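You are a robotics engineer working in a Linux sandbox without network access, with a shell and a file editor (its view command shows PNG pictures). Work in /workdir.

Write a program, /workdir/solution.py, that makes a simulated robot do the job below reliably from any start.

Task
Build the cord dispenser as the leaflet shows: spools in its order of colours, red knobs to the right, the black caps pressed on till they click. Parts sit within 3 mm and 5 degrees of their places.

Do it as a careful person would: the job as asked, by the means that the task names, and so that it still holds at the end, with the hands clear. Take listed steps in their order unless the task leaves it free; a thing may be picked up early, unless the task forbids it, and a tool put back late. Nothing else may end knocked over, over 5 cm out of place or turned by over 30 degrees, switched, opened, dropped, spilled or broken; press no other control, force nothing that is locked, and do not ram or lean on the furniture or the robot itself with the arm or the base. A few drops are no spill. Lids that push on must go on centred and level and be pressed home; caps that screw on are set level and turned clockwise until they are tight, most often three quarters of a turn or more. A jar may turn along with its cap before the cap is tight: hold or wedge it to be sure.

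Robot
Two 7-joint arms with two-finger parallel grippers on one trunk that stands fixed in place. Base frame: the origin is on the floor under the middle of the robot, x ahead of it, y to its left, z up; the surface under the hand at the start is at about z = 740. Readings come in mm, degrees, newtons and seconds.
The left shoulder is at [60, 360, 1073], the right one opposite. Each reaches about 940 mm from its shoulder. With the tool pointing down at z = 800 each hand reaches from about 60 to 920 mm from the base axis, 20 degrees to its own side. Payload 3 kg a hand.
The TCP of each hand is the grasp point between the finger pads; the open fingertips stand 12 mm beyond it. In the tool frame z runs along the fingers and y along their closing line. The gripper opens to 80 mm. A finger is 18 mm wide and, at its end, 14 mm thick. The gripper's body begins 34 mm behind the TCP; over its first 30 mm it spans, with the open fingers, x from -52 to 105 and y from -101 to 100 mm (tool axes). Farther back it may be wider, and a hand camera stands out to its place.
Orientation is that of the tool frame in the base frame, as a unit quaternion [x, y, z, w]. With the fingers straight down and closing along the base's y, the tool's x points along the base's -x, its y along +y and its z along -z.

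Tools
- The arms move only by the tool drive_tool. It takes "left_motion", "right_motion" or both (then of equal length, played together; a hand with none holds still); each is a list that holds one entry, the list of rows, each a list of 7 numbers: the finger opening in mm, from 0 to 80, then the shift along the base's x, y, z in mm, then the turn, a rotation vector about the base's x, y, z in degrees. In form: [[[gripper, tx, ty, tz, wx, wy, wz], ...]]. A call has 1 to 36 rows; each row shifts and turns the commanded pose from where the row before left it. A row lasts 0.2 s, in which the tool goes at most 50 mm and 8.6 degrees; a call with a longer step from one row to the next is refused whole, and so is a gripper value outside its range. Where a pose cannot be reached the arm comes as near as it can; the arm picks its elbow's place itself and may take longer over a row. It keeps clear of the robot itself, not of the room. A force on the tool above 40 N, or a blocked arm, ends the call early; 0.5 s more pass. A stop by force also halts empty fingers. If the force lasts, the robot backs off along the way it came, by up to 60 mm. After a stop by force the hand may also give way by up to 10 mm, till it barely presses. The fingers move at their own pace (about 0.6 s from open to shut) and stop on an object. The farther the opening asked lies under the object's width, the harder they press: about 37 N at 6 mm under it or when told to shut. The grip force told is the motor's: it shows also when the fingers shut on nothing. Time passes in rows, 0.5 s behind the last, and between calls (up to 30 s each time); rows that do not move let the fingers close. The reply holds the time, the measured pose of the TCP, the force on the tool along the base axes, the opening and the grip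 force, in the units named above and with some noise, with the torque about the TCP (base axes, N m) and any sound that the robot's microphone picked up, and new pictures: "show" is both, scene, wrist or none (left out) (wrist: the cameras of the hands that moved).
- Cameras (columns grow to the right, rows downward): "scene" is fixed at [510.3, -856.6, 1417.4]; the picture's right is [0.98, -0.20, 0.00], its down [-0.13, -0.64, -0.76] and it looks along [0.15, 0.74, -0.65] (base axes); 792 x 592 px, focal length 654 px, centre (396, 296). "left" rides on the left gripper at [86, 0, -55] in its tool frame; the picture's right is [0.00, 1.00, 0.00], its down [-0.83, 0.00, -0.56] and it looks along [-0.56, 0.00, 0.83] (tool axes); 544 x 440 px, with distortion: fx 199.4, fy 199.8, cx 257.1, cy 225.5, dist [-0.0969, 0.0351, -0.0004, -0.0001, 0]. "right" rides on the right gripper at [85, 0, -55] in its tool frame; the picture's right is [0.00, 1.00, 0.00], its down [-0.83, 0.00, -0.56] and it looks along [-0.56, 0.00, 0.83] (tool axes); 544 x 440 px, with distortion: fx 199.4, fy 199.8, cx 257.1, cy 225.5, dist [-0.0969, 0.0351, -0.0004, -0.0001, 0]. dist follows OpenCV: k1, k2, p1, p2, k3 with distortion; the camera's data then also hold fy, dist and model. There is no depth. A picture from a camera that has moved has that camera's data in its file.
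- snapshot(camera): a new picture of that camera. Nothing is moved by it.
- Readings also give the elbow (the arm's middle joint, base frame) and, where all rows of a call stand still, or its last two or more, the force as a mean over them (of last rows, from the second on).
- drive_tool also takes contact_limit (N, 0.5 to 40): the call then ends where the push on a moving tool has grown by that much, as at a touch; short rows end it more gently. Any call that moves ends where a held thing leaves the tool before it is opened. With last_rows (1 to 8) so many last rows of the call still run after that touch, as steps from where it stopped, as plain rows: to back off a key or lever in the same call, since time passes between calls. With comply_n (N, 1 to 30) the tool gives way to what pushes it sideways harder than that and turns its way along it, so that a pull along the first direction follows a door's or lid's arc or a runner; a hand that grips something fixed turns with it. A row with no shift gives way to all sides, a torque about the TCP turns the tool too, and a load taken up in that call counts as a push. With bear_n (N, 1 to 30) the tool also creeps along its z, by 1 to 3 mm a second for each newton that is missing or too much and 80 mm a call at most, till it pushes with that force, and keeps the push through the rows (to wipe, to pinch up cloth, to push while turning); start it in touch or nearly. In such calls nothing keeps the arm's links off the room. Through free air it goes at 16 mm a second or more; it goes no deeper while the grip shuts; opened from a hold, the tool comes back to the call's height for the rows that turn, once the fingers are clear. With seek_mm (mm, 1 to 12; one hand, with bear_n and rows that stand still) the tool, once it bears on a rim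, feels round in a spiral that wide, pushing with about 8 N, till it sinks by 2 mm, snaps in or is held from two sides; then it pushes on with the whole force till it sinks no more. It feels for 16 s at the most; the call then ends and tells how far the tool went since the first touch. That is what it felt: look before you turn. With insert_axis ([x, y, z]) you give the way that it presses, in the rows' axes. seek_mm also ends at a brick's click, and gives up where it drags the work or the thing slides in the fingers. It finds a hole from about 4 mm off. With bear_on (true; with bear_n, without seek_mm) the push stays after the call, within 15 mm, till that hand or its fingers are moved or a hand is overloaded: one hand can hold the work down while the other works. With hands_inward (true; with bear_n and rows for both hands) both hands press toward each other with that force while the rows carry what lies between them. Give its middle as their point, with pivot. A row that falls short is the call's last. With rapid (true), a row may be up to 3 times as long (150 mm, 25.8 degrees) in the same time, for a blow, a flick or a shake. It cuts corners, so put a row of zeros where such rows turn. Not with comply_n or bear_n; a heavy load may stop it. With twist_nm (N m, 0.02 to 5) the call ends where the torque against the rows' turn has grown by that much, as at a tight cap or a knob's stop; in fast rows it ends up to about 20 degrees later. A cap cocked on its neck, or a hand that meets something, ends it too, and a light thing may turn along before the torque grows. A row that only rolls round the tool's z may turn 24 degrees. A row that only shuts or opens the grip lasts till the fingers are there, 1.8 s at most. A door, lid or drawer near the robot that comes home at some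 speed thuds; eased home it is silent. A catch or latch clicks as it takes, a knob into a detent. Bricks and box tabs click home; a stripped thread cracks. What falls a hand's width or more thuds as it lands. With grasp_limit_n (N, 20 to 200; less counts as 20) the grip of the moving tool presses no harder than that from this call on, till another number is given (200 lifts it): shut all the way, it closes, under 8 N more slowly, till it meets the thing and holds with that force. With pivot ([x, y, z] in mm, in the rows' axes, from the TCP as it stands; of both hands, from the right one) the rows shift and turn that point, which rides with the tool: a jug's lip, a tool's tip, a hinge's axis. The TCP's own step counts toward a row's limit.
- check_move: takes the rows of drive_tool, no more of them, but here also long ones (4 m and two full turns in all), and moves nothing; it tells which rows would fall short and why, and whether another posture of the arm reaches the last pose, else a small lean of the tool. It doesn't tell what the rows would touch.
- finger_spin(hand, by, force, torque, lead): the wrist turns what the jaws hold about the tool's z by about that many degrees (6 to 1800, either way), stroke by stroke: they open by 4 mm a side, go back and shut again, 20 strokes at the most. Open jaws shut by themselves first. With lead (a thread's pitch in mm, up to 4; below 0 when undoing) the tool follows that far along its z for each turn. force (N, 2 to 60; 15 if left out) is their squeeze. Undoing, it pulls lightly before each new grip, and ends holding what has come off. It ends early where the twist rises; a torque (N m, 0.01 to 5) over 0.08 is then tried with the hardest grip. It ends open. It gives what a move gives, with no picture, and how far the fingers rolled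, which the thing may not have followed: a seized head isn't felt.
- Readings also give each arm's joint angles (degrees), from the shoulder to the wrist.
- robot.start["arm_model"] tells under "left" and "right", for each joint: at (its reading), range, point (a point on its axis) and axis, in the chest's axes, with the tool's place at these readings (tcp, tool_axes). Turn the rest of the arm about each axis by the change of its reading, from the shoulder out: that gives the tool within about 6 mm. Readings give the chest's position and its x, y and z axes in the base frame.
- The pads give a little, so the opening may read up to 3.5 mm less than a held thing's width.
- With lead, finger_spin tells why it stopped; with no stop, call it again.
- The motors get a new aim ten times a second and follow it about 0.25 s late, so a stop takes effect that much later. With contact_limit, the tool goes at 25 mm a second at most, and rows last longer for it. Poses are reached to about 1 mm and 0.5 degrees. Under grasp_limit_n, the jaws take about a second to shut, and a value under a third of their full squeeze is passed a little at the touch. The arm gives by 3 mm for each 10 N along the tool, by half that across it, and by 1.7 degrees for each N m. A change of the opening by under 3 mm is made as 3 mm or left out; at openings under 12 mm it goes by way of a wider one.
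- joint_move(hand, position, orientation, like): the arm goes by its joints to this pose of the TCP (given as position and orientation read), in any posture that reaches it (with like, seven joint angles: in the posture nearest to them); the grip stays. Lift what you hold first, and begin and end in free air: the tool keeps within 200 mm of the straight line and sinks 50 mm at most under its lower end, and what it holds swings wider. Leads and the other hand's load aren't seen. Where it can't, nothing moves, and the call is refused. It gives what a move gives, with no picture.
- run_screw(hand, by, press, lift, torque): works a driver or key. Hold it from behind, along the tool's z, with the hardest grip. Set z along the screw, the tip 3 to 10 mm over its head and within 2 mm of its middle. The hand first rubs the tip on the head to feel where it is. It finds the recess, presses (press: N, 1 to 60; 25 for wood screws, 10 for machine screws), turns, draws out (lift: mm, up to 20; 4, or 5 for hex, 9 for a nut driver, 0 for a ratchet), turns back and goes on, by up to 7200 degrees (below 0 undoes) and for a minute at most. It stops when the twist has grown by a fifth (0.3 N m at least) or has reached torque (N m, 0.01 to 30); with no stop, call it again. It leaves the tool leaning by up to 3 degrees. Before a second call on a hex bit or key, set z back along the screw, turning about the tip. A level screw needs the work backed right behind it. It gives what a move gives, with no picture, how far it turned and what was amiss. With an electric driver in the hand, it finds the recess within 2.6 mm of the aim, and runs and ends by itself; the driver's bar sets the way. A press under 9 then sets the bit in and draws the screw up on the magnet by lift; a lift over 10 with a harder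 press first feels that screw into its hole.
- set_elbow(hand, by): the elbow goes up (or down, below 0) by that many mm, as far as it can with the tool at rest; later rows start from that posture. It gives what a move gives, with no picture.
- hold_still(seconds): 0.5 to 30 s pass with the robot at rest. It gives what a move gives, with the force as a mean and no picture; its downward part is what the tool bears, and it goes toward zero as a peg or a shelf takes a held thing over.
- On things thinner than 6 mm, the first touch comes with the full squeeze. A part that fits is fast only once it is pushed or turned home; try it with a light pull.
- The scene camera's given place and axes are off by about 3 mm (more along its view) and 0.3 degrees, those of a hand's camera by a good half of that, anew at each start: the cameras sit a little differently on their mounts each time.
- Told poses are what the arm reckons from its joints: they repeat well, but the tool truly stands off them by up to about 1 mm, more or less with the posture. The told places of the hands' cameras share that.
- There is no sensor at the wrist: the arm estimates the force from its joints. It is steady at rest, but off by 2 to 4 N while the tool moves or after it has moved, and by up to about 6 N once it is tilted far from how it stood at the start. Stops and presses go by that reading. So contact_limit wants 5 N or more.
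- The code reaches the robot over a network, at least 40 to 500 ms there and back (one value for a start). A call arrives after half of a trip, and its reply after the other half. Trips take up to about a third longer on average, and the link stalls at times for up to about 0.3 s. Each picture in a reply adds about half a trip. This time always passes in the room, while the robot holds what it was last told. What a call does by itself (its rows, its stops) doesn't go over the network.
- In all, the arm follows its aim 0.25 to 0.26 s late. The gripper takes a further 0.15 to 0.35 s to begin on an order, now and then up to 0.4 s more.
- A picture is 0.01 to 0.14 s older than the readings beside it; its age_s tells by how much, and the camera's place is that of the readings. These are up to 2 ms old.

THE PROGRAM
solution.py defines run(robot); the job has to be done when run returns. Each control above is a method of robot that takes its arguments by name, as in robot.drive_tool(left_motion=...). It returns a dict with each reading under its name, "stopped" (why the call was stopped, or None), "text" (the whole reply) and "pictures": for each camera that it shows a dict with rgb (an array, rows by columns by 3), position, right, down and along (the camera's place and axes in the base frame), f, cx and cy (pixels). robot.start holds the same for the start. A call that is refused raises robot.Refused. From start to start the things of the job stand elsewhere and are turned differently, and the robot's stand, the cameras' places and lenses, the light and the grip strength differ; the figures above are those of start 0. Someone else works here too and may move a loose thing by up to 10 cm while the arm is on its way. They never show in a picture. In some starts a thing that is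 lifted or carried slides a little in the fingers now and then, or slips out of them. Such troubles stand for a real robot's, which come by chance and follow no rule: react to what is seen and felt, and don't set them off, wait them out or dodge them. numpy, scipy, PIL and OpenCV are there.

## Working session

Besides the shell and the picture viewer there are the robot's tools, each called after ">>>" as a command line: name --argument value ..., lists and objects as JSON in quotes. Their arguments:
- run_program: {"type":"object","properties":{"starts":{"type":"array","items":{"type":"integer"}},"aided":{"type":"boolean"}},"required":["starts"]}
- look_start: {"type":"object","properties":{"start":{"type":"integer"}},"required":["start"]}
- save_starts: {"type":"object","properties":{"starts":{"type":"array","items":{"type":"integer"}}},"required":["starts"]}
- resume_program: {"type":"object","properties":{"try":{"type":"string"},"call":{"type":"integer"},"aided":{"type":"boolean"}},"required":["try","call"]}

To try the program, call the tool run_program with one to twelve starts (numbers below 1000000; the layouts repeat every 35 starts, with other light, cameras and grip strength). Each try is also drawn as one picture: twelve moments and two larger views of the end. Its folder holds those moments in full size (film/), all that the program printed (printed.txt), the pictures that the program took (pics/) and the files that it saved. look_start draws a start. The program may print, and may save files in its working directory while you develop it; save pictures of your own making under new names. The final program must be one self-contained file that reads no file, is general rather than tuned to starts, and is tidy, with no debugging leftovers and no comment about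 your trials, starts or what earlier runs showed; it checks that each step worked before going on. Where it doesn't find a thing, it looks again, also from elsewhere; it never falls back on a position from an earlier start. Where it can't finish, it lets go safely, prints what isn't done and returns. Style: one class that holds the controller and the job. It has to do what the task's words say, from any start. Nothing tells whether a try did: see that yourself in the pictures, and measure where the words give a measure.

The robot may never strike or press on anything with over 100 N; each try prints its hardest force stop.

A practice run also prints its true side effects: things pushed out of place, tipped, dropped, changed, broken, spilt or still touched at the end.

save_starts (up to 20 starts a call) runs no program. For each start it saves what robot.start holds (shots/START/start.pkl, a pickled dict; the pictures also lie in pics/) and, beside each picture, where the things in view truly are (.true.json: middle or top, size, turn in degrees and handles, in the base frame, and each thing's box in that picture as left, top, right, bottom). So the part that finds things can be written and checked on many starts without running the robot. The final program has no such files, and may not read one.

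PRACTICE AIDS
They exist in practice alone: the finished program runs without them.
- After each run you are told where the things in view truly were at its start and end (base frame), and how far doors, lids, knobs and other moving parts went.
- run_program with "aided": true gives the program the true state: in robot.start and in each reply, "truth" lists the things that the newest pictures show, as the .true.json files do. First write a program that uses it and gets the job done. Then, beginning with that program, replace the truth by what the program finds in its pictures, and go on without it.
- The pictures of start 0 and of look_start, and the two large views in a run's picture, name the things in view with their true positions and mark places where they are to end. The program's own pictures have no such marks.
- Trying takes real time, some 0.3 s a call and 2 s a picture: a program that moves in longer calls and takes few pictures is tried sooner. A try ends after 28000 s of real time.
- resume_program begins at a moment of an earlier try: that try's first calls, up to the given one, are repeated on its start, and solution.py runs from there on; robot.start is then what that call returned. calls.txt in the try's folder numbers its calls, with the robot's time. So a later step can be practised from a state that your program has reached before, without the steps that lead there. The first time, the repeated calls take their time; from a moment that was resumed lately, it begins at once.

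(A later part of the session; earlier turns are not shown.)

```bash
cd /workdir; sed -n 1,420p dev/job.py
```

```text
from see import *

# --------------------------------------------------------------------- hands

SHOULDERS = {"left": np.array([60.0, 360.0, 1073.0]), "right": np.array([60.0, -360.0, 1073.0])}
PARKING = {"left": pose_at((520, 430, 1000)), "right": pose_at((520, -500, 1000))}
SIDES = {"left": -1, "right": 1}
REACH = 704.0
FINGER_ROOM = 10.0


def other(hand):
    return HANDS[hand == "left"]


def stretch(hand, pose):
    """How far the arm has to stretch for this pose, to be compared with REACH."""
    up = axes_of(*pose[3:])[:, 2]
    wrist = pose[:3] + 207 * up - SHOULDERS[hand]
    return np.hypot(np.linalg.norm(np.cross(wrist, up)) - 88, wrist @ up)


def bearing(hand, place):
    way = place[:2] - SHOULDERS[hand][:2]
    return np.degrees(np.arctan2(way[1], way[0]))


def wrist_turn(hand, pose):
    """How far from the middle of its range the wrist stands in this pose."""
    axes = axes_of(*pose[3:])
    forearm = (unit((pose[:3] + 207 * axes[:, 2] - SHOULDERS[hand]) * [1, 1, 0]) - 0.55 * Z) @ axes
    return wrap(-np.degrees(np.arctan2(forearm[1], forearm[0])) - 45 * SIDES[hand])


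def unwound(hand, start, pose):
    """The pose, its heading counted so that the turn from start keeps the wrist within its range."""
    heading = start[3] + bearing(hand, pose) - bearing(hand, start) + wrist_turn(hand, pose) - wrist_turn(hand, start)
    return np.r_[pose[:3], heading + wrap(pose[3] - heading), pose[4:]]


def hand_shape(opening):
    """Palm, camera, back, wrist and fingers."""
    shape = [((0, 0, 74), (28, 103, 42)), ((-68, 0, 80), (43, 18, 35)), ((40, 0, 80), (14, 20, 34)), ((0, 0, 185), (52, 52, 70))]
    for side in (-1, 1):
        shape += [((0, side * (opening / 2 + 7), -2), (9.3, 7.5, 10.3)), ((0, side * (opening / 2 + 15), 21), (9.3, 12, 13))]
    return shape


def way_out(pose):
    """The way nearest to straight up along which open fingers can leave what they stand round."""
    closing = axes_of(*pose[3:])[:, 1]
    return unit(Z - closing * closing[2])


# ----------------------------------------------------------------------- job

SPOOL_PITCH = 45.9
SPOOL_LENGTH = 44.6
AXIS_HEIGHT = 13.9
CHEEK_FACE = SLOT_X + CHEEK_HALF[1]
KNOB_X = CHEEK_FACE + 1.8 + 9
CAP_DEPTH = 10.0
CLICK = 4.0
TRIES = 8
HOLDERS = [pose_at((x, 55, 33.2), 90) for x in (-40, 40)]
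SPOOL_BOARD_SHAPE = [((0, 0, -4), (*SPOOL_BOARD_HALF, 4))]
ROD_BOARD_SHAPE = [((0, 0, -4), (*ROD_BOARD_HALF, 4)), *(((*holder[:2], 9), (12, 58, 9)) for holder in HOLDERS)]
PLINTH_SHAPE = [((0, 0, -PLINTH_HEIGHT / 2), (*PLINTH_HALF, PLINTH_HEIGHT / 2))]
AROUND = np.array([(0, 0), (0, 1), (0, -1), (1, 0), (-1, 0), (1, 1), (-1, -1), (-1, 1), (1, -1), (0, 2), (0, -2)])


class Setback(Exception):
    """Something did not go as it should; the step can be tried again."""


def new_part(name, kind, colour=None):
    """seat is where it belongs and local where it is, both in the plinth's frame; local is None while it is elsewhere."""
    return Record(name=name, kind=kind, colour=colour, pose=None, lost=True, rough=True, seat=None, goal=None, local=None,
                  untouched=True, cradle=None, bad_grasps=[], last_push=5.5)


def holds(hand, part, poses, grip, roll=9.0):
    """All ways for the hand, gripping the part so and rolled by less than roll, to reach it at these poses."""
    frames = axes_of(*poses[0][3:]) @ part.kind.turns @ axes_of(*grip[3:])
    for turn in part.kind.turns[(np.abs(frames[:, 2, 1]) < np.sin(np.radians(roll))) & (frames[:, 2, 2] > 0.45)]:
        way = [pose_from(pose[:3] + axes @ grip[:3], axes @ axes_of(*grip[3:]))
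               for pose in poses for axes in [axes_of(*pose[3:]) @ turn]]
        if all(stretch(hand, hold) < REACH and abs(wrist_turn(hand, hold)) < 150 for hold in way):
            yield way


def best_hold(hand, part, poses, grip, opening, obstacles, coming=None, roll=9.0):
    """The cost and the hand's pose, at the first of these poses of the part, of the best hold that is free at them all."""
    def cost(way):
        hold = way[0]
        failures = sum(distance(hold, bad) < 8 and angle_between(hold, bad) < 15 for bad in part.bad_grasps)
        turn = 0 if coming is None else abs(unwound(hand, coming, hold)[3] - coming[3])
        return abs(hold[4]) / 2 + abs(hold[5]) + abs(wrist_turn(hand, hold)) / 25 + turn / 15 + 30 * failures

    for way in sorted(holds(hand, part, poses, grip, roll), key=cost):
        if not any(overlap(boxes_at(hold, hand_shape(opening)), obstacles) for hold in way):
            return cost(way), way[0]
    return None


def settled(part, rest):
    """Where a part comes to lie that is let go at this pose: one that is aslant tips down."""
    if not 10 < abs(rest[4]) < 80:
        return rest
    height, pitch, roll = part.kind.rests[0]
    return pose_at((*rest[:2], TABLE + height), rest[3], pitch, roll)


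class Assembler:
    """Builds the cord dispenser."""

    def __init__(self, robot):
        self.robot, self.reading = robot, robot.start
        self.aim = {hand: np.zeros(6) for hand in HANDS}
        self.opening = {hand: 80.0 for hand in HANDS}
        self.gains, self.mount, self.calibrated = {}, {}, set()
        self.table = self.spool_board = self.rod_board = self.plinth = self.leaflet = self.load = None
        self.plinth_seen_by, self.clicks = None, 0
        self.cheeks = [new_part(f"the {side} cheek", CHEEK) for side in ("right", "left")]
        self.spools = {colour: new_part(f"the {colour} spool", SPOOL, colour) for colour in TINTS}
        self.rods = [new_part(f"the {rank} rod", ROD, "red") for rank in ("first", "second")]
        self.caps = [new_part(f"the {rank} cap", CAP, "black") for rank in ("first", "second")]
        self.parts = [*self.cheeks, *self.spools.values(), *self.rods, *self.caps]
        for cheek, side in zip(self.cheeks, (1, -1)):
            cheek.seat = pose_at((side * SLOT_X, 0, 13.7), 90)
        for hand in HANDS:
            self.aim[hand] = self.measured(hand)
            self.find_mount(hand)

    # ------------------------------------------------------------- the steps

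    def build(self):
        steps = [("find the parts", self.find_parts), ("read the leaflet", self.read_order),
                 ("set the right cheek", self.set_cheek, self.cheeks[0]), ("bring the plinth within reach", self.bring_plinth),
                 ("set the left cheek", self.set_cheek, self.cheeks[1]),
                 *[("lay the back row of spools", self.lay_row, 1), ("lay the front row of spools", self.lay_row, -1)],
                 *((f"thread {rod.name}", self.set_rod, rod) for rod in self.rods),
                 *((f"press on {cap.name}", self.set_cap, cap, rod) for cap, rod in zip(self.caps, self.rods)),
                 *((f"centre {rod.name}", self.centre_rod, rod) for rod in self.rods),
                 ("check the cheeks and the spools", self.finish)]
        for number, (name, step, *arguments) in enumerate(steps):
            try:
                self.persist(step, *arguments)
            except Setback as trouble:
                print(f"Could not {name}: {trouble}. Not done: " + "; ".join(step[0] for step in steps[number:]) + ".")
                break
        else:
            print("The cord dispenser is built.")
        self.recover()
        for hand in HANDS:
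            self.park(hand)

    def persist(self, step, *arguments):
        for remaining in reversed(range(TRIES)):
            try:
                return step(*arguments)
            except Setback:
                if not remaining:
                    raise
                self.recover()

    def recover(self):
        """Sets down what is still held, and lifts the hands clear."""
        with suppress(Setback):
            if self.load:
                self.set_down(self.load.origin)
        for hand in HANDS:
            with suppress(Setback):
                if self.load and self.load.hand == hand:
                    self.drive_on(hand, -80 * Z, feel=8)
                    self.lose()
                if self.opening[hand] == 0 and self.reading[hand + "_grip_width"] > 4:
                    self.grip(hand, self.reading[hand + "_grip_width"] + FINGER_ROOM)
                self.drive_on(hand, max(880 - self.aim[hand][2], 0) * Z, speed=12)
        self.plinth_seen_by = None

    def find_parts(self):
        for attempt in range(3):
            views = self.survey(attempt)
            for part in self.parts:
                if part.lost:
                    self.place_roughly(part, views)
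            if not any(part.lost for part in self.parts):
                break

    def read_order(self):
        for ahead, aside in ((720, -90), (680, 0), (740, -170), (640, -90), (700, 90)):
            found = read_leaflet(self.look_from("right", pose_at((ahead, self.plinth[1] + aside, 915), 0, 28)))
            if found:
                break
        else:
            raise Setback("the leaflet's picture from above is not to be seen")
        rows, panel = found
        self.leaflet = compose(self.table, pose_at((365, panel + 115, 0), 0, -30))
        for colours, row in zip(rows, (1, -1)):
            for colour, column in zip(colours, (-1, 0, 1)):
                self.spools[colour].seat = pose_at((column * SPOOL_PITCH, row * ROW_Y, 14.5))
        self.move_plinth(self.plinth)

    def set_cheek(self, cheek):
        if cheek.local is not None and self.cheek_stands(cheek, self.see_plinth("right", again=True)):
            return
        self.see_plinth("right")
        hand = self.fetch(cheek, ("right", "left"), [cheek.seat])
        self.arrive(hand, lambda: shifted(self.holding_at(cheek.goal), 45 * Z))
        self.ease_in(hand, self.holding_at(cheek.goal))
        self.let_go(cheek.goal, cheek.seat)
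        if not self.cheek_stands(cheek, self.see_plinth("right", again=True)):
            raise Setback("the cheek does not stand in its slot")

    def ease_in(self, hand, seated):
        """Lowers a cheek into its slot, trying further along if it stays on the rim."""
        for along in (0, -1.5, 1.5, -3, 3):
            target = shifted(seated, along * axes_of(seated[3])[:, 0])
            self.settle(hand, shifted(target, 19 * Z), speed=8)
            self.move(hand, shifted(target, 9 * Z), speed=2, rest=1)
            if self.wiggle_down(hand, target, 11):
                home = self.measured(hand)
                home[2] = seated[2] - 3.5
                return self.move(hand, home, speed=3, rest=2)
        raise Setback("the cheek does not go into the slot")

    def wiggle_down(self, hand, target, height):
        """Leads the pressing hand round in small circles until it has sunk to this height above the target."""
        for radius in (1.0, 1.5, 2.0):
            if self.measured(hand)[2] < target[2] + height:
                break
            centre = shifted(self.aim[hand], (target - self.measured(hand))[:3] * [0.5, 0.5, 0])
            self.move(hand, *(centre + radius * np.array([np.cos(a), np.sin(a), 0, 0.4 * np.sin(2 * a), 0, 0])
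                              for a in np.arange(8) * np.pi / 4), centre, rest=1)
        return self.measured(hand)[2] < target[2] + height

    def bring_plinth(self):
        """Slides the plinth to where the left hand reaches all its places."""
        for _ in range(3):
            site = self.plinth_site()
            if self.strain(self.plinth) < self.strain(site) + 5 and abs(self.plinth[3] - site[3]) < 5:
                return
            self.slide_plinth(site)

    def slide_plinth(self, site):
        """Takes the plinth by its right cheek and slides it toward the site."""
        cheek = self.cheeks[0]
        self.see_plinth("right")
        plan = self.plan(cheek, [], ("right",), tight=True)
        if not plan:
            return
        self.arrive("right", lambda: shifted(compose(cheek.pose, relative(plan.start, plan.pose)), 55 * Z))
        if distance(cheek.pose, plan.start) > 2:
            return
        self.close_on(cheek, plan)
        grip = relative(self.plinth, shifted(self.aim["right"], -4 * Z))
        site = shifted(site, 4 * unit(site[:3] - self.plinth[:3]))
        count = int(distance(site, self.plinth) / 15 + abs(site[3] - self.plinth[3]) / 5) + 1
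        try:
            self.move("right", *(compose(self.plinth + (site - self.plinth) * k / count, grip) for k in range(count + 1)),
                      speed=8, spin=2, rest=2)
        finally:
            self.move_plinth(pose_at((*compose(self.measured("right"), inverse(grip))[:2], PLINTH_TOP), site[3]))
            self.plinth_seen_by = None
        self.open_and_leave("right", plan.grasp.width)
        if any(rod.local is not None for rod in self.rods):
            self.see_plinth("right")
        else:
            self.set_cheek(cheek)

    def lay_row(self, row):
        """Lays the spools of a row, first those at the cheeks; each look at the plinth checks those that lie there."""
        spools = [spool for spool in self.spools.values() if spool.seat[1] * row > 0]
        for _ in range(8):
            self.see_plinth(self.plinth_seen_by or "left")
            waiting = [spool for spool in spools if spool.local is None or abs(spool.local[0] - spool.seat[0]) > 2.8]
            if not waiting:
                return
            waiting = [spool for spool in waiting if spool.seat[0]] or waiting
            self.set_spool(min(waiting, key=lambda spool: (spool.local is None, spool.lost or stretch("left", pose_at(spool.pose[:3])))))
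        raise Setback("the spools do not stay in their places")

    def set_spool(self, spool):
        """Lowers the spool where its row has room, and slides it up to the cheek or the neighbour."""
        def laid(x):
            return self.holding_at(compose(self.plinth, pose_at((x, *spool.seat[1:3]))))

        self.bring_plinth()
        self.see_plinth("left")
        hand = self.fetch(spool, ("left", "right"), [spool.seat])
        self.arrive(hand, lambda: shifted(laid(self.room_for(spool)[0]), 50 * Z))
        entry, place = self.room_for(spool)
        for along in (0, -1.2, 1.2, -2.4, 2.4):
            target = laid(entry + along)
            self.settle(hand, shifted(target, 35 * Z), speed=8)
            if self.move(hand, shifted(target, 23 * Z), speed=2, feel=6):
                self.move(hand, target, feel=8, rest=2)
            sunk = self.measured(hand)[2] - target[2]
            if sunk < 12:
                break
        else:
            self.drive_on(hand, 20 * Z, speed=8)
            mates = [mate for mate in self.row_mates(spool) if not self.has_rod(mate)]
            if mates:
                min(mates, key=lambda mate: abs(mate.local[0] - spool.seat[0]) - abs(mate.seat[0] - spool.seat[0])).local = None
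            raise Setback("the spool does not go down into its place")
        if entry != place:
            self.move(hand, shifted(laid(place), max(sunk, 0) * Z), speed=2, rest=1)
        local = pose_at((place, *spool.seat[1:3]))
        self.let_go(compose(self.plinth, local), local)
        self.see_plinth(hand, again=True)

    def row_mates(self, spool):
        return [mate for mate in self.spools.values() if mate is not spool and mate.local is not None and mate.seat[1] == spool.seat[1]]

    def has_rod(self, spool):
        return any(rod.local is not None and rod.seat[1] == spool.seat[1] for rod in self.rods)

    def room_for(self, spool):
        """Where along its row to lower the spool, and where to leave it."""
        x, wall = spool.seat[0], SLOT_X - CHEEK_HALF[1] + SPOOL_LENGTH / 2
        walls = np.array([-wall, wall, *(mate.local[0] for mate in self.row_mates(spool))])
        low, high = walls[walls < x].max() + SPOOL_LENGTH, walls[walls > x].min() - SPOOL_LENGTH
        if high - low < 10:
            return (low + high) / 2, (low + high) / 2
        side = 1 if x - low < high - x else -1
        place = np.clip((low if side > 0 else high) + 0.3 * side, x - 1, x + 1)
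        return place + 3.5 * side, place

    def set_rod(self, rod):
        self.bring_plinth()
        if rod.seat is None:
            self.choose_row(rod)
        if rod.lost or not self.threaded(rod):
            for row in (1, -1):
                self.lay_row(row)
            self.see_plinth("right")
            self.locate(rod)
        if not self.threaded(rod):
            outside = shifted(rod.seat, (ROD_TIP + 28) * X)
            self.fetch(rod, ("right",), [rod.seat, outside], located=True)
            self.back_plinth(rod)
            self.note_slide(self.travel("right", self.holding_at(compose(self.plinth, outside)), together=True, show=True))
            self.settle("right", self.holding_at(compose(self.plinth, outside)))
            self.thread(rod, outside[0])
        self.centre_rod(rod, 3.0)

    def choose_row(self, rod):
        """Gives the rod a free row into which the hand can lead it without meeting the other rod."""
        taken = [mate.seat[1] for mate in self.rods if mate.seat is not None]
        seats = [pose_at((KNOB_X, y, AXIS_HEIGHT), 180) for y in (ROW_Y, -ROW_Y) if y not in taken]
        lying = [mate.pose for mate in self.rods if mate is not rod and not mate.lost and mate.local is None]
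        rod.seat = max(seats, key=lambda seat: min(
            (abs(point_in(pose, point_on(self.plinth, seat[:3] + ROD_TIP * X))[1]) for pose in lying), default=0))
        self.move_plinth(self.plinth)

    def back_plinth(self, rod):
        """Puts the left fingers against the left cheek, above the rod's hole, so that a push does not shift the plinth."""
        place = (-CHEEK_FACE - 0.3, rod.seat[1], AXIS_HEIGHT + 18)
        above = shifted(self.finger_at("left", place, 14), 45 * Z)
        if not self.plinth_stays(self.travel("left", above, together=True, opening=0, show=True)):
            self.see_plinth("left", again=True)
        self.put_finger("left", place)

    def thread(self, rod, start):
        """Leads the held rod to its seat. Where its tip meets something, it feels round for the hole; the first hole is then its pivot."""
        def rod_at(x, offset, swing=(0, 0)):
            pivot = pose_at((SLOT_X, *rod.seat[1:3] + offset), 180 + swing[0], swing[1])
            return self.holding_at(compose(self.plinth, compose(pivot, pose_at((SLOT_X - x) * X))), self.aim["right"])

        def knob_x():
            return point_in(self.plinth, compose(self.measured("right"), self.load.held)[:3])[0]

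        def feel_in(end, trials, slack):
            for number, trial in enumerate(trials):
                if number:
                    x = min(knob_x() + 5, start)
                    self.move("right", rod_at(x, *trials[number - 1]), rod_at(x, *trial), speed=3, rest=1)
                if self.move("right", rod_at(end, *trial), feel=9, rest=2) or knob_x() < end + slack:
                    return trial[0]
            raise Setback("the rod does not go through")

        offset, entered = np.zeros(2), CHEEK_FACE + ROD_TIP - 14
        try:
            if start > entered:
                offset = feel_in(entered, [(2.5 * step,) for step in AROUND], 5)
            feel_in(KNOB_X, [(offset, 0.9 * step) for step in AROUND], 2.5)
        except Setback:
            if self.load:
                self.move("right", rod_at(knob_x(), offset), rod_at(KNOB_X + ROD_TIP + 15, offset), speed=4)
            raise
        self.let_go(rod.goal, rod.seat)

    def centre_rod(self, rod, leeway=1.2):
        """Sees that the rod is in its holes, and slides it along until its knob stands where it should."""
        for _ in range(4):
            view = self.see_plinth("right", again=True)[0]
            if rod.local is None or self.find_along([self.screened(view, rod)], rod, button_outline, redness) < 0.6:
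                self.locate(rod)
                if not self.threaded(rod):
                    rod.local = None
                    raise Setback("the rod is not in its holes")
                self.put_along(rod, point_in(self.plinth, rod.pose[:3])[0])
            excess = rod.local[0] - KNOB_X
            if abs(excess) < leeway:
                return
            if excess > 6:
                plan = self.plan(rod, [rod.goal], ("right",))
                if not plan:
                    raise Setback("the knob cannot be gripped")
                self.back_plinth(rod)
                self.close_on(rod, plan, together=True)
                self.take(rod, plan)
                self.thread(rod, KNOB_X + excess)
            else:
                self.nudge(rod, ("right",))
            leeway += 0.3
        raise Setback("the rod does not stay in its place")
```

```bash
cd /workdir; sed -n 420,800p dev/job.py
```

```text
    def nudge(self, part, hands):
        """Slides a rod, or a spool on its rod, the last millimetres to its seat."""
        plan = self.plan(part, [], hands, tight=True)
        if not plan:
            raise Setback(f"no way to grip {part.name}")
        self.close_on(part, plan)
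        self.settle(plan.hand, shifted(self.measured(plan.hand), (part.goal - part.pose)[:3]), speed=1)
        self.open_and_leave(plan.hand, plan.grasp.width)
        self.put_along(part, part.seat[0])

    def finish(self):
        """Presses down a cheek that has ridden up, and moves back a spool that has been pushed along."""
        for leeway in (1.3, 1.6, 1.9, 2.2, 2.6):
            views = self.see_plinth("left", again=True)
            errors = [self.cheek_error(cheek, views) for cheek in self.cheeks]
            risen = [(cheek, error) for cheek, error in zip(self.cheeks, errors)
                     if error is not None and max(error[2], abs(error[4])) > leeway]
            astray = [spool for spool in self.spools.values() if abs(spool.local[0] - spool.seat[0]) > max(leeway, 2)]
            if risen:
                self.press_down(*risen[0])
            elif astray:
                self.nudge(max(astray, key=lambda spool: abs(spool.local[0] - spool.seat[0])), ("left",))
            else:
                return
        raise Setback("a cheek or a spool does not stay in its place")

    def press_down(self, cheek, error):
        hand = HANDS[cheek.seat[0] > 0]
        top = point_on(cheek.goal, (np.clip(8 * error[4], -20, 20), 0, CHEEK_HALF[2] + 12))
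        above = pose_at(top + 15 * Z, self.plinth[3] + 180 * (hand == "right"))
        self.travel(hand, above, opening=0, rest=2)
        self.correct(hand, above, 1.0)
        self.drive_on(hand, -20 * Z, speed=2, feel=14, rest=2)
        self.drive_on(hand, 30 * Z, speed=10)

    def set_cap(self, cap, rod):
        """Slips the cap on and presses it home between the fingers of both hands, so that the cheeks bear nothing."""
        cap.seat = pose_at((KNOB_X - ROD_TIP + CAP_DEPTH - 9, *rod.seat[1:3]))
        behind_knob, behind_cap = rod.seat[:3] + (9 + CLICK / 2) * X, cap.seat[:3] - (9 + CLICK / 2) * X
        self.see_plinth("left", again=True)
        if cap.local is None:
            self.fetch(cap, ("left",), [shifted(cap.seat, -2 * X), shifted(cap.seat, -20 * X)])
            self.arrive("left", lambda: shifted(self.holding_at(compose(self.plinth, shifted(cap.seat, -40 * X))), 35 * Z))
            self.put_finger("right", behind_knob)
            self.slip_on(cap)
            self.put_finger("left", behind_cap)
        else:
            self.put_finger("left", behind_cap - CLICK * X)
            self.put_finger("right", behind_knob)
            self.drive_on("left", CLICK * axes_of(*self.plinth[3:])[:, 0], speed=2, rest=1)
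        self.press_home(cap)

    def finger_at(self, hand, place, gap=0.0):
        """The hand's pose at which the flat side of its shut fingers stands so far outside this place of the plinth's frame."""
        return compose(self.plinth, pose_at(np.add(place, ((9.2 + gap) * SIDES[hand], 0, 4))))

    def put_finger(self, hand, place):
        self.travel(hand, self.finger_at(hand, place, 12), together=True, opening=0)
        self.settle(hand, self.finger_at(hand, place, 5), speed=2.5)
        self.move(hand, self.finger_at(hand, place), speed=2.5, rest=1)

    def span(self, left):
        """How far along the plinth this point of the left hand is from the side of the right fingers."""
        points = point_on(self.measured("right"), (-9, 0, -4)), point_on(self.measured("left"), left)
        return np.subtract(*point_in(self.plinth, points))[0]

    def slip_on(self, cap):
        """Slides the held cap over the rod's tip while the right fingers back the knob."""
        for step in AROUND:
            before, on = (self.holding_at(compose(self.plinth, shifted(cap.seat, [x, *2.2 * step])), self.aim["left"])
                          for x in (-16, 0))
            self.settle("left", before, speed=8)
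            self.move("left", on, feel=9, rest=2)
            if self.span(self.load.held[:3]) < ROD_TIP + 18 - CAP_DEPTH + CLICK + 1:
                self.move("left", self.measured("left"), rest=1)
                return self.let_go(cap.goal, cap.seat)
            self.drive_on("left", before[:3] - on[:3], speed=4)
        raise Setback("the cap does not go over the rod's tip")

    def press_home(self, cap):
        """Presses cap and knob toward each other, a little harder each time, until the cap clicks."""
        axis, start, clicks = axes_of(*self.plinth[3:])[:, 0], {hand: self.measured(hand) for hand in HANDS}, self.clicks
        missing = False
        for _ in range(18):
            force = max(abs(self.reading[hand + "_force"] @ axis) for hand in HANDS)
            step = 2.5 if force < 29 else cap.last_push
            drifts = {hand: (start[hand] - self.measured(hand))[:3] for hand in HANDS}
            common = sum(drifts.values()) @ axis / 2
            stopped = self.move_both({
                hand: shifted(self.aim[hand], 0.8 * (drift + (common - drift @ axis) * axis) - step * SIDES[hand] * axis)
                for hand, drift in drifts.items()}, speed=15, rest=2)
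            missing = self.span((9, 0, -4)) < ROD_TIP + 9 + 2
            if self.clicks > clicks or missing or stopped:
                break
        self.move_both({hand: shifted(start[hand], 8 * SIDES[hand] * axis) for hand in HANDS}, speed=4, rest=1)
        self.move_both({hand: shifted(self.aim[hand], 70 * Z) for hand in HANDS}, speed=20)
        self.plinth_seen_by = None
        if self.clicks == clicks:
            cap.last_push = min(cap.last_push + 2.5, 13)
            if missing:
                cap.local, cap.lost = None, True
            raise Setback("the cap has not clicked")

    # ------------------------------------------------------ where things are

    def survey(self, attempt=0):
        """Looks over the whole table, each attempt from other places, and finds its edge, the boards and the plinth."""
        ahead, aside, heading = ((700, 0, 0), (660, 60, 15), (730, -60, -15))[attempt % 3]
        views = []
        for hand, y in (("right", -430), ("left", 130), ("right", -140)):
            views.append(self.look_from(hand, pose_at((ahead, y + aside, 970), heading, -12)))
        if self.table is None:
            self.table = find_table_edge(views)[0]
        headings = np.arange(-150.0, -29.0, 2)
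        rod_board = find_rectangles(views, ROD_BOARD_HALF, warmth, (BOARD_TOP, TABLE), headings)[0][0]
        boards = find_rectangles(views, SPOOL_BOARD_HALF, warmth, (BOARD_TOP, TABLE), headings, 12)
        spool_board = max(boards, key=lambda found: found[1] - (distance(found[0], rod_board) < 170))[0]
        for old, new, kinds in ((self.rod_board, rod_board, (ROD, CHEEK)), (self.spool_board, spool_board, (SPOOL, CAP))):
            for part in self.parts:
                if part.kind in kinds and part.cradle is not None and distance(old, new) > 6:
                    part.cradle = None
        self.rod_board, self.spool_board = rod_board, spool_board
        self.seek_plinth(views)
        for part in self.standing():
            if part.local is None and (part.untouched or part.kind is not CHEEK):
                if all(distance(pose, part.pose) > 15 for pose in self.sightings(part, views)):
                    part.lost = True
        for part in self.parts:
            if part.lost and part.pose is not None and (part.untouched or part.kind is not CHEEK):
                self.place_roughly(part, views)
        return views

    def seek_plinth(self, views):
        pose, _ = find_rectangles(views, PLINTH_HALF, darkness, (PLINTH_TOP, TABLE + 2), np.arange(-150.0, -29.0, 2))[0]
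        if self.plinth is None or distance(pose, self.plinth) > 14 or abs(pose[3] - self.plinth[3]) > 6:
            self.move_plinth(pose)
            self.plinth_seen_by = None

    def move_plinth(self, pose):
        self.plinth = pose
        for part in self.parts:
            if part.seat is not None:
                part.goal = compose(pose, part.seat)
            if part.local is not None:
                part.pose = compose(pose, part.local)

    def see_plinth(self, hand, again=False):
        """Measures the plinth, and the spools on it, with this hand's camera. The first time, it measures the camera too."""
        if self.plinth_seen_by == hand and not again:
            return None
        first = hand not in self.calibrated and not self.load
        spread = [5, 5, 1, 3] + ([3, 3, 3, 0.25, 0.25, 0.25] if first else [0] * 6)
        slots = [np.sign(cheek.seat[0]) for cheek in self.cheeks if cheek.local is None]

        def model(numbers, view):
            outline = plinth_outline(pose_at(numbers[:3], numbers[3]), mounted(view, numbers[4:]), slots)
            return np.vstack([outline, pad_outline(view)]) if first else outline

        for attempt in range(5):
            if attempt > 1:
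                self.survey(attempt)
            views = [self.screened(self.look_at(hand, self.plinth[:3], self.plinth[3] + 90 + SIDES[hand] * turn, 200 + 15 * attempt))
                     for turn in ((90, 45, 0) if first else (65, 0))]
            for offsets in ([(0, 0, 0)], product((0, -11, 11), (0, -11, 11), (0, -5, 5))):
                numbers, score = best_of(fit(views, model, np.r_[self.plinth[:2] + (x, y), PLINTH_TOP, self.plinth[3] + turn, self.mount[hand]],
                                             spread) for x, y, turn in offsets)
                if score > 0.7:
                    break
            if score > 0.55:
                self.mount[hand], self.plinth_seen_by = numbers[4:], hand
                self.calibrated |= {hand} if first else set()
                self.move_plinth(pose_at(numbers[:3], numbers[3]))
                views = [mounted(view, self.mount[hand]) for view in views]
                self.check_spools(views)
                return views
            self.seek_plinth([mounted(views[-1], self.mount[hand])])
        raise Setback("the plinth is not to be found")

    def plinth_stays(self, view):
        slots = [np.sign(cheek.seat[0]) for cheek in self.cheeks if cheek.local is None]
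        pose, score = fit([self.screened(view)], lambda pose, view: plinth_outline(pose, view, slots), self.plinth, [3, 3, 0, 2, 0, 0],
                          widths=(5, 3, 2))
        shift = np.cross((pose - self.plinth)[:3], unit(self.plinth[:3] - view.eye))
        return score > 0.55 and np.linalg.norm(shift) < 1.8 and abs(pose[3] - self.plinth[3]) < 1.2

    def check_spools(self, views):
        """Sees whether the spools that were laid are still there, and where along their rows."""
        for spool in self.spools.values():
            if spool.local is None:
                continue
            shares = [coverage(self.screened(view, spool), spool.colour, spool.pose, 12, 13.9) for view in views]
            clear = [view for view, share in zip(views, shares) if share is not None]
            if clear and max(share or 0 for share in shares) < 0.3 and not self.has_rod(spool):
                spool.local, spool.lost = None, True
            elif clear:
                self.find_along(clear, spool, spool_outline, lambda view: chroma(view, spool.colour))

    def find_along(self, views, part, outline, channel):
        """Measures where along its row a spool or a knob lies, and tells how well that fits."""
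        local, score = best_of(fit(views, lambda local, view: outline(compose(self.plinth, local), view),
                                   shifted(part.local, along * X), [4, 0.3, 0.3, 0, 0, 0], channel, swell=0.6)
                               for along in (0, -5, 5))
        if score > 0.4:
            self.put_along(part, local[0])
        return score

    def put_along(self, part, x):
        part.local = np.r_[x, part.seat[1:]]
        part.pose, part.lost = compose(self.plinth, part.local), False

    def cheek_error(self, cheek, views):
        """The cheek's pose as seen from its goal; None if it is not near there."""
        pose, score = fit([self.screened(view, cheek) for view in views], cheek_outline, cheek.goal, [1.5, 1.5, 3, 1, 3, 0],
                          widths=(5, 3, 2))
        return relative(cheek.goal, pose) if score > 0.4 else None

    def cheek_stands(self, cheek, views):
        error = self.cheek_error(cheek, views)
        if error is not None and np.abs(error[:5]).max() < 2.2:
            return True
        cheek.local, cheek.lost = None, error is None
        cheek.pose = cheek.goal if error is None else compose(cheek.goal, error)
        return False

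    def threaded(self, rod):
        return on_line(rod, rod.pose[:3])

    def strain(self, site):
        """By how much the arms would have to overreach if the plinth stood here."""
        return max(stretch("left", compose(site, pose_at((SPOOL_PITCH, ROW_Y, 20)))) - REACH + 8,
                   stretch("right", compose(site, pose_at((-SLOT_X, 0, 25), 90, 8))) - REACH + 8, 0)

    def plinth_sites(self, cost):
        """The places, square to the table's edge, to which the plinth can be slid, in the order of their cost."""
        sites = [pose_at((*point_on(self.table, (x, y, 0))[:2], PLINTH_TOP), self.table[3] - 90)
                 for x in np.arange(PLINTH_HALF[1] + 14, 280, 6) for y in np.arange(-300, 150, 6)]
        others = self.obstacles(lambda part: part.local is not None, table=False, plinth=False)
        for site in sorted(sites, key=cost):
            if not any(overlap(boxes_at(self.plinth + (site - self.plinth) * share, PLINTH_SHAPE, margin), others)
                       for share, margin in ((1, 13), (0.75, 5), (0.5, 3), (0.25, 0))):
                yield site

    def plinth_site(self):
        """The nearest place at which the plinth is best reached."""
        return next(self.plinth_sites(lambda site: self.strain(site) + 0.03 * distance(site, self.plinth)), self.plinth)

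    def lookalikes(self, part):
        """The poses of known parts that might be taken for this one: those of its colour, and for a cap the spools' shadows."""
        return [mate.pose for mate in self.standing(part) if mate.colour == part.colour or part.kind is CAP and mate.kind is SPOOL]

    def sightings(self, part, views):
        """The poses at which these views suggest the part, the likeliest first."""
        known = self.lookalikes(part)
        if part.kind is CHEEK:
            found = [(compose(self.rod_board, holder), 0.3) for holder in HOLDERS]
            if part.lost and part.pose is not None:
                found += [(pose, 1 - score) for view in views for pose, score in seek_cheeks([view], known, 5) if score > 0.7]
        else:
            found = [(pose_at(place), abs(np.log(width / part.kind.blob)) + 0.15 * np.linalg.norm(unit(view.eye - place)[:2]))
                     for view in views for place, width in find_blobs(view, part.colour, TABLE + 24)
                     if 0.6 < width / part.kind.blob < 1.35 and 0 < point_in(self.table, place)[0] < 400]
        last = self.spool_board if part.pose is None and part.kind in (SPOOL, CAP) else part.pose
        poses = []
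        for pose, _ in sorted(found, key=lambda item: item[1] + (0 if last is None else distance(item[0], last) / 600)):
            if all(distance(pose, taken) > 24 for taken in known + poses):
                poses.append(pose)
        return poses

    def place_roughly(self, part, views):
        best = 0.3
        for guess in self.sightings(part, views)[:4]:
            pose, score = guess, 1.0
            if part.kind is not CHEEK:
                view = min(views, key=lambda view: distance(view.eye, guess) + 999 * ~in_sight(view, guess[:3]))
                pose, score = part.kind.measure([view], part, guess)
            if score > best:
                part.pose, part.lost, part.rough, best = pose, False, True, score
            if best > 0.7:
                break

    def locate(self, part):
        """Measures the part from close by: where it was last seen, else wherever a survey suggests it."""
        for attempt in range(4):
            guesses = self.sightings(part, self.survey(attempt - 1))[:3] if attempt else [part.pose] * (part.pose is not None)
            for guess in guesses:
                pose = self.examine(part, guess)
                if pose is not None:
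                    moved = not attempt and not part.lost and distance(pose, part.pose) > 15
                    part.pose, part.lost, part.rough = pose, False, False
                    if not moved:
                        return
                    break
            else:
                part.local, part.lost = None, True
        raise Setback(f"{part.name} is not to be found")

    def examine(self, part, guess):
        """The part's pose as measured from two sides; None if it is not near the guess."""
        usual = "left" if part.kind in (SPOOL, CAP) else "right"
        hand = min(HANDS, key=lambda hand: max(stretch(hand, pose_at(guess[:3])), REACH + 40) + 30 * (hand != usual))

        def look(turn):
            gap = 170 if part.kind in (CHEEK, ROD) else 140
            return self.screened(self.look_at(hand, guess[:3], bearing(hand, guess) + turn * SIDES[hand], gap), part)

        if part.kind is CHEEK:
            for _ in range(2):
                pose, score = measure_cheek([look(0), look(70)], guess, self.lookalikes(part))
                if score < 0.6 or distance(pose, guess) < 50:
                    break
                guess = pose
            return pose if score > 0.6 else None
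        for _ in range(3):
            view = look(0)
            place = self.unclaimed_blob(view, part, guess)
            if place is None:
                return None
            near, guess = distance(place, guess) < 25, pose_at(place, *guess[3:])
            if near:
                break
        pose, score = part.kind.measure([view, look(70)], part, guess)
        if score < 0.42 or not TABLE < pose[2] < TABLE + 90:
            return None
        return self.facing_bore(hand, pose) if part.kind is CAP else pose

    def unclaimed_blob(self, view, part, guess):
        known = self.lookalikes(part)
        places = [place for place, width in find_blobs(view, part.colour, guess[2])
                  if 0.6 < width / part.kind.blob < 1.35 and distance(place, guess) < 160 and point_in(self.table, place)[0] > 0
                  and all(distance(place, pose) > 18 for pose in known)]
        return min(places, key=lambda place: distance(place, guess), default=None)

    def facing_bore(self, hand, cap):
        """The cap's pose with its x toward the bore, found by a look at one of its ends."""
        heading = min((cap[3], cap[3] + 180), key=lambda heading: abs(wrist_turn(hand, pose_at(cap[:3], heading))))
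        view = self.look_at(hand, cap[:3], heading, 140, 8)
        end = np.sign(point_in(cap, view.eye)[0])
        return cap if (hollowness(view, cap, end) > 0.27) == (end > 0) else compose(cap, pose_at((0, 0, 0), 180))

    # ------------------------------------------------------ gripping, carrying

    def obstacles(self, ignored=lambda part: False, table=True, plinth=True):
        """The boxes of all that is known to stand about."""
        things = [(self.spool_board, SPOOL_BOARD_SHAPE), (self.rod_board, ROD_BOARD_SHAPE),
                  (self.leaflet, [((30, 0, 150), (30, 185, 150))]), (self.plinth if plinth else None, PLINTH_SHAPE),
                  (pose_at(TABLE * Z), [((0, 0, -100 if table else -3000), (2000, 2000, 100))]),
                  *((part.pose, part.kind.shape) for part in self.standing() if not ignored(part))]
        return np.vstack([boxes_at(pose, shape) for pose, shape in things if pose is not None])

    def standing(self, without=None):
        return [part for part in self.parts if not part.lost and part is not without and not (self.load and self.load.part is part)]

    def screened(self, view, without=None):
        """The view, told which parts may hide something from it."""
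        poses = [(part.pose, part.kind) for part in self.standing(without) if not part.rough]
        if self.load:
            poses.append((compose(self.measured(self.load.hand), self.load.held), self.load.part.kind))
        view.blocks = [(compose(pose, pose_at(middle)), np.add(half, -1.5 if kind is SPOOL else 0.5))
                       for pose, kind in poses for middle, half in kind.shape if distance(pose, view.eye) < 350]
        return view

    def grips(self, part, start, hands, tight=False, hopeful=False):
        """The free ways to grip the part at start.

        Tight ones may brush what stands about; hopeful ones disregard what is only roughly known.
        """
        obstacles, grips = self.obstacles(lambda mate: mate is part or hopeful and mate.rough), []
        for (rank, hand), grasp in product(enumerate(hands), part.kind.grasps + part.kind.spare_grasps * tight):
            hold = best_hold(hand, part, [start], grasp.pose, grasp.width + FINGER_ROOM, obstacles, roll=9 + 16 * tight)
            squeezed = tight and not hold and best_hold(hand, part, [start], grasp.pose, grasp.width + 2, obstacles, roll=25)
            if hold or squeezed:
                cost, pose = hold or squeezed
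                grips.append(Record(cost=cost + grasp.penalty + 20 * rank + 25 * (not hold), hand=hand, grasp=grasp, start=start,
                                    pose=pose, opening=grasp.width + (FINGER_ROOM if hold else 6)))
        return sorted(grips, key=lambda grip: grip.cost)

    def best_grip(self, part, grips, goals):
        """The best of these grips with which the part can be brought to all the goals."""
        obstacles, least, best = self.obstacles(lambda mate: mate is part), np.inf, None
        for grip in grips:
```

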